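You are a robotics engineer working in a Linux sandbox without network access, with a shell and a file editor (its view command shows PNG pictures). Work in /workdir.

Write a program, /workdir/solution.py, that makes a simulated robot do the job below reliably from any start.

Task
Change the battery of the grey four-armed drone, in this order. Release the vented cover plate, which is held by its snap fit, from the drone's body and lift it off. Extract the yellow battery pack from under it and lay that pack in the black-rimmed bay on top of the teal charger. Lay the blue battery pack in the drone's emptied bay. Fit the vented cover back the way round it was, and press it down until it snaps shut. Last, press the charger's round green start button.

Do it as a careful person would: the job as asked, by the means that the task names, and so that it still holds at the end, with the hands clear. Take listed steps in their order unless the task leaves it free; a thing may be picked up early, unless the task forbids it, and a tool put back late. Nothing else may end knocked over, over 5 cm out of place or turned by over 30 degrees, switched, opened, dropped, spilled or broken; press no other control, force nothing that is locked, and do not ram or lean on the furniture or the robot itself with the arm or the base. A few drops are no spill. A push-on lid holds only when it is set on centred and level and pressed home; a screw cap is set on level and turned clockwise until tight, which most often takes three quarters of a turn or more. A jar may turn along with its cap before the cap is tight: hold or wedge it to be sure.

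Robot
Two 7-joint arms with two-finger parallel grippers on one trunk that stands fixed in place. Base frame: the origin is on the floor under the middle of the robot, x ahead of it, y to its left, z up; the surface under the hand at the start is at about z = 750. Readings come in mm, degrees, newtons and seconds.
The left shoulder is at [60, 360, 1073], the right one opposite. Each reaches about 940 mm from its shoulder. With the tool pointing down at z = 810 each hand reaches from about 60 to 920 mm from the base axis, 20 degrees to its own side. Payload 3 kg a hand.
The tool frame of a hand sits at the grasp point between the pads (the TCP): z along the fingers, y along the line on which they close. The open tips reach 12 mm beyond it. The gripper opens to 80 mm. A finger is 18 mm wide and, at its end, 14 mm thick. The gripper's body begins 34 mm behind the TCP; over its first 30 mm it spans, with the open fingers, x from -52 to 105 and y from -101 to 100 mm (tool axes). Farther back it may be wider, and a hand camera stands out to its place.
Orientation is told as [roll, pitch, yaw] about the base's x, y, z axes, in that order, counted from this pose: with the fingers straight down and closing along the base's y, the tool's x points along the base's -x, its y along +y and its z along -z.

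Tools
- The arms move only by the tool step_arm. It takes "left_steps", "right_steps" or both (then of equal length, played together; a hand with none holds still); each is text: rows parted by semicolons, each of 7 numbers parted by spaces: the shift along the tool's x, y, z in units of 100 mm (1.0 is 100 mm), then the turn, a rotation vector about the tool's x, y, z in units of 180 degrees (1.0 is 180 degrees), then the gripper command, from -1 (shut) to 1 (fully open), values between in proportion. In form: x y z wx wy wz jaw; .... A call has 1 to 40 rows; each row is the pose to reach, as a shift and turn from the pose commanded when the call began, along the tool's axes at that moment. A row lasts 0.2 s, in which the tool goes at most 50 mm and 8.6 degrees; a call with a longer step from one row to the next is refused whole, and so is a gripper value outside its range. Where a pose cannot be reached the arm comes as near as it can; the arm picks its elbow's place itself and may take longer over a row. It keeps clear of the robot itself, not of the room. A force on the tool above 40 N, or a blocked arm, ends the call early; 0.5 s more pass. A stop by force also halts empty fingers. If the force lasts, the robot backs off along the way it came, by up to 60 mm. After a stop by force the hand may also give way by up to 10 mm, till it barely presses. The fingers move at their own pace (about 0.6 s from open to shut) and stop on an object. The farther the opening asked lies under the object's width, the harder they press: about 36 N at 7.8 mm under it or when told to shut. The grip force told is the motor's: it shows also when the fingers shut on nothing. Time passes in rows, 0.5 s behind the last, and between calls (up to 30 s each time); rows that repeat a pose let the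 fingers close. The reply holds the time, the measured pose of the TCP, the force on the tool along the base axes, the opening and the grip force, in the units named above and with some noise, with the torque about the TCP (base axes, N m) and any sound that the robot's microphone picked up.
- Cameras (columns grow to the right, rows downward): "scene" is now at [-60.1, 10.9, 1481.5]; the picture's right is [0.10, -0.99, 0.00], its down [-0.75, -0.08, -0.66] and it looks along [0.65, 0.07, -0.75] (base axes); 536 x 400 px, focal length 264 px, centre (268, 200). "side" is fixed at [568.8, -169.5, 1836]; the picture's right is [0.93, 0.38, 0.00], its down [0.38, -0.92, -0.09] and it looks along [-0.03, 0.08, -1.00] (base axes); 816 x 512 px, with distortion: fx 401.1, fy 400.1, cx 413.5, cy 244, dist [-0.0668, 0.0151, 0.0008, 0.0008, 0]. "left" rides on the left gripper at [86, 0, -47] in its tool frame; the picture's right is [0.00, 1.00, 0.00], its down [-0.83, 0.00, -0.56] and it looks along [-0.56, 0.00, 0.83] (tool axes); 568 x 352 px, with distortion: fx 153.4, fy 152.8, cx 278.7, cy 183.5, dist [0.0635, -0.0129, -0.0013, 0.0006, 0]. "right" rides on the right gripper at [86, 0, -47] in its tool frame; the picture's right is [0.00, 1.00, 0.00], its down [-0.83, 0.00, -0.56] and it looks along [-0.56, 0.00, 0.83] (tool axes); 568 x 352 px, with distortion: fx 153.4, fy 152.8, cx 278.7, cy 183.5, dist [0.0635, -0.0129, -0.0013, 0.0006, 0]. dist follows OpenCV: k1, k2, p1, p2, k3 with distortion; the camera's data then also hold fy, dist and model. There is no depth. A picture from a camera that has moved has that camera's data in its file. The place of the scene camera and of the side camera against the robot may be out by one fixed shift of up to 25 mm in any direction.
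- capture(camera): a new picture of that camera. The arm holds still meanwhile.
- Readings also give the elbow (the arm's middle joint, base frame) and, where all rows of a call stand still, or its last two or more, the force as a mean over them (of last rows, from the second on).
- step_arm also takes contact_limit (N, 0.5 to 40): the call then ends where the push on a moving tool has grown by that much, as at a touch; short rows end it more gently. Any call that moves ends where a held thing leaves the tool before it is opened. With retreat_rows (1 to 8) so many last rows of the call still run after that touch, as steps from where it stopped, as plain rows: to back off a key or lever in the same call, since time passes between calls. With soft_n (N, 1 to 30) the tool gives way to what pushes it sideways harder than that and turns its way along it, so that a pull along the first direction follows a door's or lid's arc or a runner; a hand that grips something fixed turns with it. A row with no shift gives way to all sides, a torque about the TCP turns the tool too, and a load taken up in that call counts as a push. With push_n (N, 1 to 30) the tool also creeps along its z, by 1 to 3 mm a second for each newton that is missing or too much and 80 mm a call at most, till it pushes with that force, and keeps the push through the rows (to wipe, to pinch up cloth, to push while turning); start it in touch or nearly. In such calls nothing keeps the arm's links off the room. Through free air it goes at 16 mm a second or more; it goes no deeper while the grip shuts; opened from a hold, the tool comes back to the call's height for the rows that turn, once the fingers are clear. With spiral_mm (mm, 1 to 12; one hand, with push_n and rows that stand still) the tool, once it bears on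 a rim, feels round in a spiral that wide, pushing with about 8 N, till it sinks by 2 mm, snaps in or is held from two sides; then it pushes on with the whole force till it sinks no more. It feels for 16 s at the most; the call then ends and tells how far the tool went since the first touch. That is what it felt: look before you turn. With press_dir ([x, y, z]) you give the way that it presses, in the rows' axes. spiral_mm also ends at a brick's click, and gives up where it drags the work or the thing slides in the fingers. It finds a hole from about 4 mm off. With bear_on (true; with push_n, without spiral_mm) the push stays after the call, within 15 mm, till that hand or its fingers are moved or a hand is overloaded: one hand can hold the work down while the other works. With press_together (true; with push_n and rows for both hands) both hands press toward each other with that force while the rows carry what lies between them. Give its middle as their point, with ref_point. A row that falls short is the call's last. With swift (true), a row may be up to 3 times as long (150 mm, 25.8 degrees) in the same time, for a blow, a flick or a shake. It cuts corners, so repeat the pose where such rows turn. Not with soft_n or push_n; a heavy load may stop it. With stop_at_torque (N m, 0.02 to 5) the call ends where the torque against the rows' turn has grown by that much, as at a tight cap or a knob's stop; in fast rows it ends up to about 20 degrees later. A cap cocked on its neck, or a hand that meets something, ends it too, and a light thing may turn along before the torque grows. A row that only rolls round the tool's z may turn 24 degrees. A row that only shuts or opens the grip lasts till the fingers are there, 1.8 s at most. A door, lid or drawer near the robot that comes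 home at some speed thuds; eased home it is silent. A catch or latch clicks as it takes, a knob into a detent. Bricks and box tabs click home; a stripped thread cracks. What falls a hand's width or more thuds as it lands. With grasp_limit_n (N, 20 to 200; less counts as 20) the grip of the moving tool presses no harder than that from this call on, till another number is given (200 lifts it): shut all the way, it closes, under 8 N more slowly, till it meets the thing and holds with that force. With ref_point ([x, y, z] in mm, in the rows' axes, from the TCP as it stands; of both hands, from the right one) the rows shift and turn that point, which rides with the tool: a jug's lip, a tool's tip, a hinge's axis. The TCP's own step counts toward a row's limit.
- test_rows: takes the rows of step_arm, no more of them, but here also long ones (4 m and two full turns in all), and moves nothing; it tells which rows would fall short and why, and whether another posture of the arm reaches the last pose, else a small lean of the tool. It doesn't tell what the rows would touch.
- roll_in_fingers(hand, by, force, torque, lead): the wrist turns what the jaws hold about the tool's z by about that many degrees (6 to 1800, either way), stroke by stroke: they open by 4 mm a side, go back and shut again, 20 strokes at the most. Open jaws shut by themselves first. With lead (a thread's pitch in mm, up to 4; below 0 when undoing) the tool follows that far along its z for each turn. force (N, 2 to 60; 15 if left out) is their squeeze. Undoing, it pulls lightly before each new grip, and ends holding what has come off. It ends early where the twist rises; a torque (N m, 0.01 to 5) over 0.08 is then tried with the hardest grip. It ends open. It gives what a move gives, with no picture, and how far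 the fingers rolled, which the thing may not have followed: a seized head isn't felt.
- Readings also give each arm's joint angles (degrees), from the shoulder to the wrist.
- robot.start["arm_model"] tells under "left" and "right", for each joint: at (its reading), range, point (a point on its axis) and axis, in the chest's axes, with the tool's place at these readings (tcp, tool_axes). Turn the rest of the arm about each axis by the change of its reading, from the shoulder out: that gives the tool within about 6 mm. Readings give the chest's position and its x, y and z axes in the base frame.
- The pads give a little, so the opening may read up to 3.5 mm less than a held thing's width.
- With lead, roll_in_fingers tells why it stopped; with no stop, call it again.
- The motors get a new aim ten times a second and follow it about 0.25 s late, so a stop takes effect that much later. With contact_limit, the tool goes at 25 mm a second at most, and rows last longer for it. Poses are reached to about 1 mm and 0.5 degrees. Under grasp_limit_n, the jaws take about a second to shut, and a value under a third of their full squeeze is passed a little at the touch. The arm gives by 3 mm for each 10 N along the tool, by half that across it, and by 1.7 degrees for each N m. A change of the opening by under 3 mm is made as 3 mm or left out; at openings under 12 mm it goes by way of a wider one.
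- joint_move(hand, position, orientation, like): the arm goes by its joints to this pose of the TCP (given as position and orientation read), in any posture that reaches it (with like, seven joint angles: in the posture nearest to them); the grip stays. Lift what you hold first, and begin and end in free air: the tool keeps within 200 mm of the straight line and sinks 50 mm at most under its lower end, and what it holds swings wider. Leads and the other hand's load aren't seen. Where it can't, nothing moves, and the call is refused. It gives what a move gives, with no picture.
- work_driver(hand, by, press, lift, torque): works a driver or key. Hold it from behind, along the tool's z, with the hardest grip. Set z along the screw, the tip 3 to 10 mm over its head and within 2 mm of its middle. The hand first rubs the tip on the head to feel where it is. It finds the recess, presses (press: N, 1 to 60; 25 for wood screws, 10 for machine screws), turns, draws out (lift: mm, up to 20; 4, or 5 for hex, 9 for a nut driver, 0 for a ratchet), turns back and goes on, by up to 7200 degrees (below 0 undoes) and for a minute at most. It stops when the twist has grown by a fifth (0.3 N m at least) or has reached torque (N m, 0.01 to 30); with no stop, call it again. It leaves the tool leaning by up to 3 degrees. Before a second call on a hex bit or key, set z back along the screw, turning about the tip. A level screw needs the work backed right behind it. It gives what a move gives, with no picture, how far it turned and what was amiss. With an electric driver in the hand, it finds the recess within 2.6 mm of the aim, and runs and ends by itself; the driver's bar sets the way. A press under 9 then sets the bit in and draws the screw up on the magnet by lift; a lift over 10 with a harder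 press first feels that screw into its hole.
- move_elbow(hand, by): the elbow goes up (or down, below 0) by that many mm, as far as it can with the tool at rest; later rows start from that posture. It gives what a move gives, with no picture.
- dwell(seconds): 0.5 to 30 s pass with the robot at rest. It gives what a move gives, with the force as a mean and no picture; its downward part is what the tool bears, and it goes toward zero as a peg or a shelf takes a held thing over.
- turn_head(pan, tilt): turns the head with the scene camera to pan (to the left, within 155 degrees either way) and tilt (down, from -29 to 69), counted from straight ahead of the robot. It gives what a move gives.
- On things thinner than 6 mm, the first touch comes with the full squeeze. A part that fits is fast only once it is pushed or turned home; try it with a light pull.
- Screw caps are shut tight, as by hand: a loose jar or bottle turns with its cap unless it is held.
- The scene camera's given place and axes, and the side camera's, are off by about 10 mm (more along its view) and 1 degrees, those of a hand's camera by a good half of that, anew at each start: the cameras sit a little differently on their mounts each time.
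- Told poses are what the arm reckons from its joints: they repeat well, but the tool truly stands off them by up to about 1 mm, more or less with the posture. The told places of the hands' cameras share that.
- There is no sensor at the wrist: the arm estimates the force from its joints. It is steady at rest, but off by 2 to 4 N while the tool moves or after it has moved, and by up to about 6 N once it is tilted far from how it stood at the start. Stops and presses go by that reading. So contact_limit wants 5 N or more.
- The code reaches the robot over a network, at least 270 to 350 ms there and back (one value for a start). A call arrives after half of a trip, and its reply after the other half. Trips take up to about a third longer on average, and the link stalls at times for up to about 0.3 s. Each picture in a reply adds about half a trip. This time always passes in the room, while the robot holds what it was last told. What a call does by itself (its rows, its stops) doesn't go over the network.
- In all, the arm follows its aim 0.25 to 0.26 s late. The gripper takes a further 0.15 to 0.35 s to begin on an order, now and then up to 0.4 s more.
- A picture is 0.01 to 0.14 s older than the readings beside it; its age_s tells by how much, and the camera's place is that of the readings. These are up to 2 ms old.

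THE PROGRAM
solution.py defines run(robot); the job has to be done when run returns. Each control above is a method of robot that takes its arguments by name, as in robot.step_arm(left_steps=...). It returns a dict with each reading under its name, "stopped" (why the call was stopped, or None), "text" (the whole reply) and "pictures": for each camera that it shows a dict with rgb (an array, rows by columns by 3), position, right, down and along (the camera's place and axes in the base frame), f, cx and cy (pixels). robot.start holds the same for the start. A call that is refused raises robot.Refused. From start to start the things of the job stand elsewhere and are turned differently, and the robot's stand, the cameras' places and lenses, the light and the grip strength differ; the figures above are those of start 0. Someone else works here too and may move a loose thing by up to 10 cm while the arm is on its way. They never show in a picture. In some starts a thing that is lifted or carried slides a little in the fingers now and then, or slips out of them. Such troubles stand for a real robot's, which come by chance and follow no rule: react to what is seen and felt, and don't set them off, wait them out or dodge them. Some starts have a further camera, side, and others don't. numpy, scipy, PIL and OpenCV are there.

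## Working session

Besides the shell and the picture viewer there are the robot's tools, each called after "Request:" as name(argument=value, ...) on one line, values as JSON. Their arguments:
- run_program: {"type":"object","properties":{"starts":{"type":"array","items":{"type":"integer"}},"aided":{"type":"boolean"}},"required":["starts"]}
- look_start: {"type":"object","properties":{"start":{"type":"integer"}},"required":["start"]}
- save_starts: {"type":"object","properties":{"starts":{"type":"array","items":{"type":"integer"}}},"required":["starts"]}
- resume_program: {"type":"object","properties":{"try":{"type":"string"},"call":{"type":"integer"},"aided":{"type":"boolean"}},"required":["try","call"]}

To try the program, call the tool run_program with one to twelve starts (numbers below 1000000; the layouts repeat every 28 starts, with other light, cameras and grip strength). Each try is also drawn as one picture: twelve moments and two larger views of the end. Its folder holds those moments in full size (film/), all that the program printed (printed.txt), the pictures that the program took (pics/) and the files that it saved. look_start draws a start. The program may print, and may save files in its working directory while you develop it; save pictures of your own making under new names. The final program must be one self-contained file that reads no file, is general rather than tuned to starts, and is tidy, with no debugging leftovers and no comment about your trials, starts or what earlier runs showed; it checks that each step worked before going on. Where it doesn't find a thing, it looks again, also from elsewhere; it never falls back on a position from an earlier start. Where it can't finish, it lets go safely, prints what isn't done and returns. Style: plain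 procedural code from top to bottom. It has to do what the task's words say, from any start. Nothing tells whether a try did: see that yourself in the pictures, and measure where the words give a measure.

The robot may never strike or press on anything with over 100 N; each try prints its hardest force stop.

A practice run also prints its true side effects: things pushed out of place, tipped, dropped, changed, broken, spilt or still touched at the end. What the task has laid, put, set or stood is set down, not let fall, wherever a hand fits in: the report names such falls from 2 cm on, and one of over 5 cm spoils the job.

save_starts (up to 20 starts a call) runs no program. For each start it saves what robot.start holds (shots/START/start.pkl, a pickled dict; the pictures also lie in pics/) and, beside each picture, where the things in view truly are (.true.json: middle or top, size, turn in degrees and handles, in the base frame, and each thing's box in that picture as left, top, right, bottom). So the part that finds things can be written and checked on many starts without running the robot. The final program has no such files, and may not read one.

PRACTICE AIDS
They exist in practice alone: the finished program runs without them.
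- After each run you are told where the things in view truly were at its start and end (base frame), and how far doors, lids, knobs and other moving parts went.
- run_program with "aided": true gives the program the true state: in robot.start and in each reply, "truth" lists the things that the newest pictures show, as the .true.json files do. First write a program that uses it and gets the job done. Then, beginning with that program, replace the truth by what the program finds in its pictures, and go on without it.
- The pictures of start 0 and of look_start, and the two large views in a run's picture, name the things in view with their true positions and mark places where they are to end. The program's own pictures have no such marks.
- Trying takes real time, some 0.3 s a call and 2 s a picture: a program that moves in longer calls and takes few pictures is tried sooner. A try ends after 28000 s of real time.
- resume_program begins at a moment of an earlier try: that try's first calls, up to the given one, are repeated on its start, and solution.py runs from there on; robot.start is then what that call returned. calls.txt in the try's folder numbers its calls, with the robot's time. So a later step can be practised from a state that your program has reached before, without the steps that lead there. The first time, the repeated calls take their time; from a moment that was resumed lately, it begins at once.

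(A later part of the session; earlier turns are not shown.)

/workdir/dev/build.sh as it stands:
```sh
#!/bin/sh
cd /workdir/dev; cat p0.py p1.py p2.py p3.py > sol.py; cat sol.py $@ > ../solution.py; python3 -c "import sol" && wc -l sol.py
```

```bash
cd /workdir; cat dev/p1.py; dev/build.sh dbg.py
```

```text
SLOTS = [
    (-42.5, -16.6, 7.2), (-43.2, -10.4, 7.2), (-44.0, -4.1, 7.3), (-44.7, 2.3, 7.3), (-45.0, 8.7, 6.9), (-44.8, 15.2, 6.0),
    (-44.2, 21.7, 4.6), (-21.1, -30.1, 7.1), (-21.7, -24.1, 7.1), (-22.5, -18.1, 7.1), (-23.4, -11.9, 7.1), (-24.0, -5.8, 7.1),
    (-24.6, 0.5, 7.1), (-25.4, 6.8, 7.1), (-26.3, 13.2, 7.1), (-27.0, 19.7, 7.1), (-27.7, 26.3, 7.1), (-28.4, 32.9, 7.1),
    (-2.4, -24.8, 7.0), (-3.3, -18.9, 7.0), (-3.9, -12.8, 7.0), (-4.7, -6.7, 7.0), (-5.5, -0.6, 7.0), (-6.2, 5.7, 7.0),
    (-7.0, 12.1, 7.0), (-7.7, 18.4, 7.0), (-8.5, 24.9, 7.0), (15.9, -25.3, 5.1), (15.5, -19.7, 6.9), (14.8, -13.8, 6.9),
    (14.3, -7.8, 6.9), (13.6, -1.8, 6.9), (12.8, 4.2, 6.9), (12.0, 10.4, 6.9), (11.4, 16.6, 6.9), (10.7, 23.0, 6.9),
    (33.8, -20.5, 6.8), (33.1, -14.6, 6.8), (32.5, -8.7, 6.8), (31.8, -2.6, 6.8), (31.0, 3.5, 6.8), (30.3, 9.7, 6.8),
    (29.6, 16.0, 6.8), (49.4, -21.3, 4.0), (49.6, -15.5, 5.3), (49.5, -9.6, 5.7), (49.0, -3.6, 6.0), (48.5, 2.4, 6.3),
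    (48.1, 8.6, 6.4), (47.5, 14.8, 6.4),
]
RIM = [
    (63.0, 0.0), (61.0, 22.0), (57.1, 30.1), (47.0, 33.6), (22.0, 31.9), (0.0, 35.1), (-18.1, 41.6), (-36.0, 47.9),
    (-46.5, 43.4), (-60.7, 27.4), (-65.2, 0.0), (-60.6, -31.0), (-47.2, -47.9), (-32.0, -54.9), (-14.9, -47.6),
    (3.4, -38.6), (25.0, -33.5), (50.0, -32.7), (60.3, -28.3), (63.4, -18.0),
]
CUPS = [(63.7, 128.5, -19.8), (76.0, -125.6, -19.9), (-110.7, 118.1, 6.8), (-98.8, -132.1, 6.4)]
ROOTS = [(40, 38, -27), (41, -38, -27), (-50, 45, -14), (-47, -52, -14)]
BUTTON = (76.0, -66.0, 5.0)
STRIPE = -3.2


def edges(line, z, colour=GREY, spacing=3.0):
    """Edge points along a polyline: place, direction to its left, and the change of colour that way."""
    line = np.array(line, float)
    run = np.r_[0, np.cumsum(np.linalg.norm(np.diff(line, axis=0), axis=1))]
    count = max(1, round(run[-1] / spacing))
    at = (np.arange(count) + 0.5) * run[-1] / count
    back, here, ahead = (np.stack([np.interp(at + d, run, c) for c in line.T], 1) for d in (-0.1, 0, 0.1))
    along = (ahead - back) / np.linalg.norm(ahead - back, axis=1)[:, None]
    colour = np.tile(np.array(colour) / np.linalg.norm(colour), (count, 1))
    return np.c_[here, np.full(count, z), -along[:, 1], along[:, 0], np.zeros(count), colour]


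def box(x0, x1, y0, y1):
    return [(x0, y0), (x1, y0), (x1, y1), (x0, y1), (x0, y0)]


def ring(x, y, radius):
    angles = np.radians(np.arange(0, 361, 5))
    return np.c_[x + radius * np.cos(angles), y + radius * np.sin(angles)]


def loop(points, inset=0.0):
    """A smooth closed line through the points, moved to its left by inset."""
    points = np.array(points + points[:1], float)
    run = np.r_[0, np.cumsum(np.linalg.norm(np.diff(points, axis=0), axis=1))]
    curve, at = CubicSpline(run, points, bc_type="periodic"), np.linspace(0, run[-1], 400)
    along = curve(at, 1) / np.linalg.norm(curve(at, 1), axis=1)[:, None]
    return curve(at) + inset * along[:, ::-1] * [-1, 1]


def slot_edges(x, y, half):
    lines = [[(1.5 - half, 1.15), (half - 1.5, 1.15)], [(half, 0.3), (half, -0.3)]]
    return np.vstack([edges(side * np.array(line) @ turn([0, 0, 3.45])[:2, :2] + (x, y), 0, spacing=4) for line in lines for side in (1, -1)])


def arm_edges(root, cup):
    along = np.subtract(cup, root)[:2]
    along = along / np.linalg.norm(along)
    ends, aside = np.array([root[:2], cup[:2] - 20 * along]), 6 * along[::-1] * (1, -1)
    return np.vstack([edges(ends + aside, root[2], spacing=6), edges(ends[::-1] - aside, root[2], spacing=6)])


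def pack_edges(wrap, stripe, half):
    ends = [edges([(26.6, -2), (26.6, 12)], 0, wrap, 1), edges([(-26.6, 12), (-26.6, -2)], 0, wrap, 1),
            edges([(-26.6, -4), (-26.6, -10)], 0, GREY, 1), edges([(26.6, -10), (26.6, -4)], 0, GREY, 1)]
    sides = [edges([(25, half), (-25, half)], 0, wrap, 2), edges([(-25, -half), (25, -half)], 0, wrap, 3),
             edges([(25, STRIPE), (-25, STRIPE)], 0, stripe, 2), edges([(-25, -10.7), (25, -10.7)], 0, stripe, 3)]
    return np.vstack(ends + sides)


VENTS = np.vstack([slot_edges(*slot) for slot in SLOTS])
BRIM = edges(loop(RIM, -2), -15, spacing=4)
RINGS = np.vstack([edges(line, z, spacing=5) for x, y, z in CUPS for line in (ring(x, y, 16.2), ring(x, y, 14.4)[::-1])])
CLOSED = np.vstack([VENTS, RINGS])
DRONE = np.vstack([BRIM, *map(arm_edges, ROOTS, CUPS), *(edges(ring(x, y, 17), z, spacing=8) for x, y, z in CUPS)])
TUB = np.vstack([
    edges(loop(RIM, -0.9), -17, spacing=4), edges(loop(RIM, 0.9)[::-1], -17, spacing=4),
    edges(box(-39.7, 39.7, -17.7, 17.7), -23.7), edges(box(-37, 37, -15, 15)[::-1], -23.7), RINGS,
])
DISPLAY = edges(box(-41, 41, -55, -30)[::-1], 1, TEAL)
CASE = np.vstack([DISPLAY, edges(box(-49, 99, -90, 28), 0, (-0.3, 1, 1), 6)])
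PANEL = np.vstack([
    DISPLAY, edges(ring(*BUTTON[:2], 8), BUTTON[2], GREEN), edges([(-49, -20), (-49, -90), (99, -90), (99, 20)], 0, TEAL, 6),
    *(edges(box(x - 3.2, x + 3.2, -6.3, 6.3), 0.3, GOLD, 2) for x in (-28, 28)),
])
LABELS = {"yellow pack": pack_edges((1, 0.8, 0), (0, 0.2, 1), 12.4), "blue pack": pack_edges((0, 0.3, 1), (1, 0.8, 0.3), 13.1)}
HUES = {"yellow pack": ((0.5, 0.5, -1), 0.28), "blue pack": ((-1, 0, 1), 0.07)}


# ---------------------------------------------------------------- pictures

def view_of(picture):
    axes = np.array([picture["right"], picture["down"], picture["along"]], float).T
    told = pose(picture["position"])
    told[:3, :3] = Rotation.from_matrix(axes).as_matrix()
    dist = picture.get("dist")
    return {"told": told, "mount": np.zeros(6), "image": cv2.GaussianBlur(picture["rgb"].astype(np.float32), (0, 0), 0.6),
            "f": np.array([picture["f"], picture.get("fy") or picture["f"]]), "centre": np.array([picture["cx"], picture["cy"]]),
            "dist": np.zeros(5) if dist is None else np.array(dist, float)}


def camera_pose(view):
    return shifted(view["told"], view["mount"])


def project(view, T, points):
    M = seen_from(camera_pose(view), T)
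    p = points @ M[:3, :3].T + M[:3, 3]
    depth = np.maximum(p[..., 2], np.hypot(p[..., 0], p[..., 1]) / 2.4 + 1e-6)
    x, y = p[..., 0] / depth, p[..., 1] / depth
    k1, k2, p1, p2, k3 = view["dist"]
    r2 = x * x + y * y
    g = 1 + r2 * (k1 + r2 * (k2 + r2 * k3))
    bent = np.stack([x * g + 2 * p1 * x * y + p2 * (r2 + 2 * x * x), y * g + p1 * (r2 + 2 * y * y) + 2 * p2 * x * y], -1)
    return np.where((depth > p[..., 2])[..., None], -99, bent * view["f"] + view["centre"])


def sample(view, pixels):
    x, y = pixels[..., 0].astype(np.float32), pixels[..., 1].astype(np.float32)
    height, width = view["image"].shape[:2]
    inside = (x > 2) & (x < width - 3) & (y > 2) & (y < height - 3)
    return cv2.remap(view["image"], x, y, cv2.INTER_CUBIC, borderMode=cv2.BORDER_REPLICATE), inside


def plane_image(view, T, half, cell):
    """The picture laid on the x-y plane of T: columns follow x, rows follow y."""
    x, y = np.meshgrid(*(np.arange(-n, n + 1) * cell for n in np.round(np.ones(2) * half / cell)))
    return sample(view, project(view, T, np.stack([x, y, 0 * x], -1)))


def search(model, view, T, reach, yaws, scales=(1.0,), cell=1.0):
    """The best distinct matches of the model within reach of T in its plane, each as (score, pose)."""
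    level = model[:, 2].mean()
    T, places = T @ pose(UP * level), model[:, :3] - UP * level
    eye = seen_from(T, camera_pose(view))[:3, 3]
    lean = np.hypot(*eye[:2]) / abs(eye[2])
    radius = int(max(scales) * (np.hypot(places[:, 0], places[:, 1]) + abs(places[:, 2]) * lean).max() * 1.1 / cell) + 3
    image, inside = plane_image(view, T, np.add(reach, radius * cell), cell)
    image = cv2.GaussianBlur(image, (0, 0), 0.7)
    slopes = [cv2.Sobel(image, -1, dx, 1 - dx) / 8 for dx in (1, 0)]
    size = np.sqrt(sum((g * g).sum(2) for g in slopes)) + 1.0 + 0.02 * image.max(2)
    slopes = [cv2.GaussianBlur(g * (inside / size)[..., None], (0, 0), 0.6) for g in slopes]
    matches = []
    for scale in scales:
        for yaw in yaws:
            points, normals = places @ turn([0, 0, yaw]).T * scale, model[:, 3:6] @ turn([0, 0, yaw]).T
            flat = eye[:2] + (points[:, :2] - eye[:2]) * eye[2] / (eye[2] - points[:, 2:])
            col, row = np.clip(np.round(flat / cell).astype(int) + radius, 0, 2 * radius).T
            score = 0
            for axis in (0, 1):
                stencil = np.zeros((2 * radius + 1, 2 * radius + 1, 3), np.float32)
                np.add.at(stencil, (row, col), normals[:, axis, None] * model[:, 6:] / len(model))
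                score = score + cv2.matchTemplate(slopes[axis], stencil, cv2.TM_CCORR)
            for _ in range(2):
                _, value, _, spot = cv2.minMaxLoc(score)
                cv2.circle(score, spot, 4, -1, -1)
                place = np.r_[(np.array(spot) - np.array(score.shape[::-1]) // 2) * cell, 0]
                matches.append((value, T @ pose(eye + (place - eye) / scale - UP * level, yaw)))
    best = []
    for value, found in sorted(matches, key=lambda match: -match[0]):
        spots = project(view, found, model[::9, :3])
        if len(best) < 3 and all(np.linalg.norm(spots - other, axis=1).mean() > 4 for _, _, other in best):
            best.append((value, found, spots))
    return [match[:2] for match in best]


def measure(model, view, T, reach):
    """For each model point the nearest clear edge of its kind: pixel, direction across it, and whether one was found."""
    at = project(view, T, model[:, :3])
    along = project(view, T, model[:, :3] + 0.5 * np.cross(model[:, 3:6], UP)) - at
    along /= np.linalg.norm(along, axis=1)[:, None] + 1e-9
    step = project(view, T, model[:, :3] + 0.5 * model[:, 3:6]) - at
    across = along[:, ::-1] * [1, -1]
    across *= np.sign((across * step).sum(1))[:, None]
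    limit = np.clip(2 * reach * (across * step).sum(1), 1.5, 14)[:, None]
    offsets = np.arange(-30, 31) * 0.5
    strip = at[:, None] + offsets[:, None] * across[:, None]
    profile = sum(sample(view, strip + side * along[:, None])[0] for side in (-1, 0, 1)) / 3
    slope = np.gradient(profile, 0.5, axis=1)
    strength = (slope * model[:, None, 6:]).sum(2)
    peak = (strength >= np.roll(strength, 1, 1)) & (strength > np.roll(strength, -1, 1)) & (abs(offsets) <= limit)
    peak &= (strength > 0.6 * np.linalg.norm(slope, axis=2)) & (strength > 2 + 0.02 * profile.max(2))
    merit = np.sqrt(np.where(peak, strength, 0)) * np.exp(-((offsets / limit) ** 2))
    k, n = np.clip(merit.argmax(1), 1, len(offsets) - 2), np.arange(len(model))
    a, b, c = strength[n, k - 1], strength[n, k], strength[n, k + 1]
    offset = offsets[k] + 0.25 * np.clip((a - c) / np.minimum(a - 2 * b + c, -1e-6), -1, 1)
    found = (merit.max(1) > 0) & sample(view, at[None])[1][0]
    return at + offset[:, None] * across, across, found


def misses(model, view, T, seen, bloom):
    pixels, across, found = seen
    return (((project(view, T, model[:, :3]) - pixels) * across).sum(1) - bloom)[found]


def fit(model, view, T, slack):
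    """Refines the pose T on the edges in the view, as (share of edges that agree, pose).

    slack tells how far each of its six values may be off; the seventh unknown is how much bright areas bloom."""
    x = np.zeros(7)
    for reach in (3, 2, 1, 1):
        seen = measure(model, view, shifted(T, x), reach)

        def errors(x):
            miss = misses(model, view, shifted(T, x), seen, x[6]) / (0.3 + 0.2 * reach)
            return np.r_[0.5 * np.sign(miss) * np.sqrt(np.log1p(miss**2)), x / [*slack, 0.5]]

        x = least_squares(errors, x, method="lm", max_nfev=150).x
    T = shifted(T, x)
    return (abs(misses(model, view, T, measure(model, view, T, 1), x[6])) < 0.8).sum() / len(model), T


def find(model, view, T, slack, reach, yaws=(0,), scales=(1.0,), cell=1.0):
    return max((fit(model, view, found, slack) for _, found in search(model, view, T, reach, yaws, scales, cell)), key=lambda f: f[0])


def calibrate(model, views, poses, height):
    """The camera's true seat on its hand, the model's pose and the miss left, from views fitted one by one."""
    seen = [measure(model, view, T, 1.5) for view, T in zip(views, poses)]

    def errors(x):
        T = shifted(poses[0], x)
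        miss = [misses(model, {**view, "mount": x[7:]}, T, s, x[6]) for view, s in zip(views, seen)]
        return np.r_[*miss, np.degrees(T[:2, 2]) / 0.2, (T[2, 3] - height) / 5, x[6], x[7:] / [8, 8, 15, 0.6, 0.6, 0.6]]

    x = least_squares(errors, np.r_[np.zeros(7), views[0]["mount"]], method="lm").x
    result = least_squares(errors, x, loss="cauchy", f_scale=0.5)
    return result.x[7:], shifted(poses[0], result.x), np.median(abs(result.fun))


def has_hue(name, view, T):
    """Whether the pack's colour shows on its label; glare may wash out most of it."""
    hue, least = HUES[name]
    image, _ = plane_image(view, T, (26, 13), 1)
    return np.percentile(image @ hue / (image.max(2) + 30), 90) > least


def teal_spot(view, T, reach):
    """Middle of the largest teal patch within reach of T in its plane, and how teal it is."""
    image, inside = plane_image(view, T, reach, 4)
    image = np.maximum(image, 0) * inside[..., None]
    teal = (image[..., 1:].min(2) - image[..., 0]) / (image.max(2) + 30)
    _, value, _, spot = cv2.minMaxLoc(cv2.blur(np.clip(teal, 0, 0.25), (31, 31)))
    return value, T @ pose([*(np.array(spot) - np.array(teal.shape[::-1]) // 2) * 4, 0])


1054 sol.py
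```

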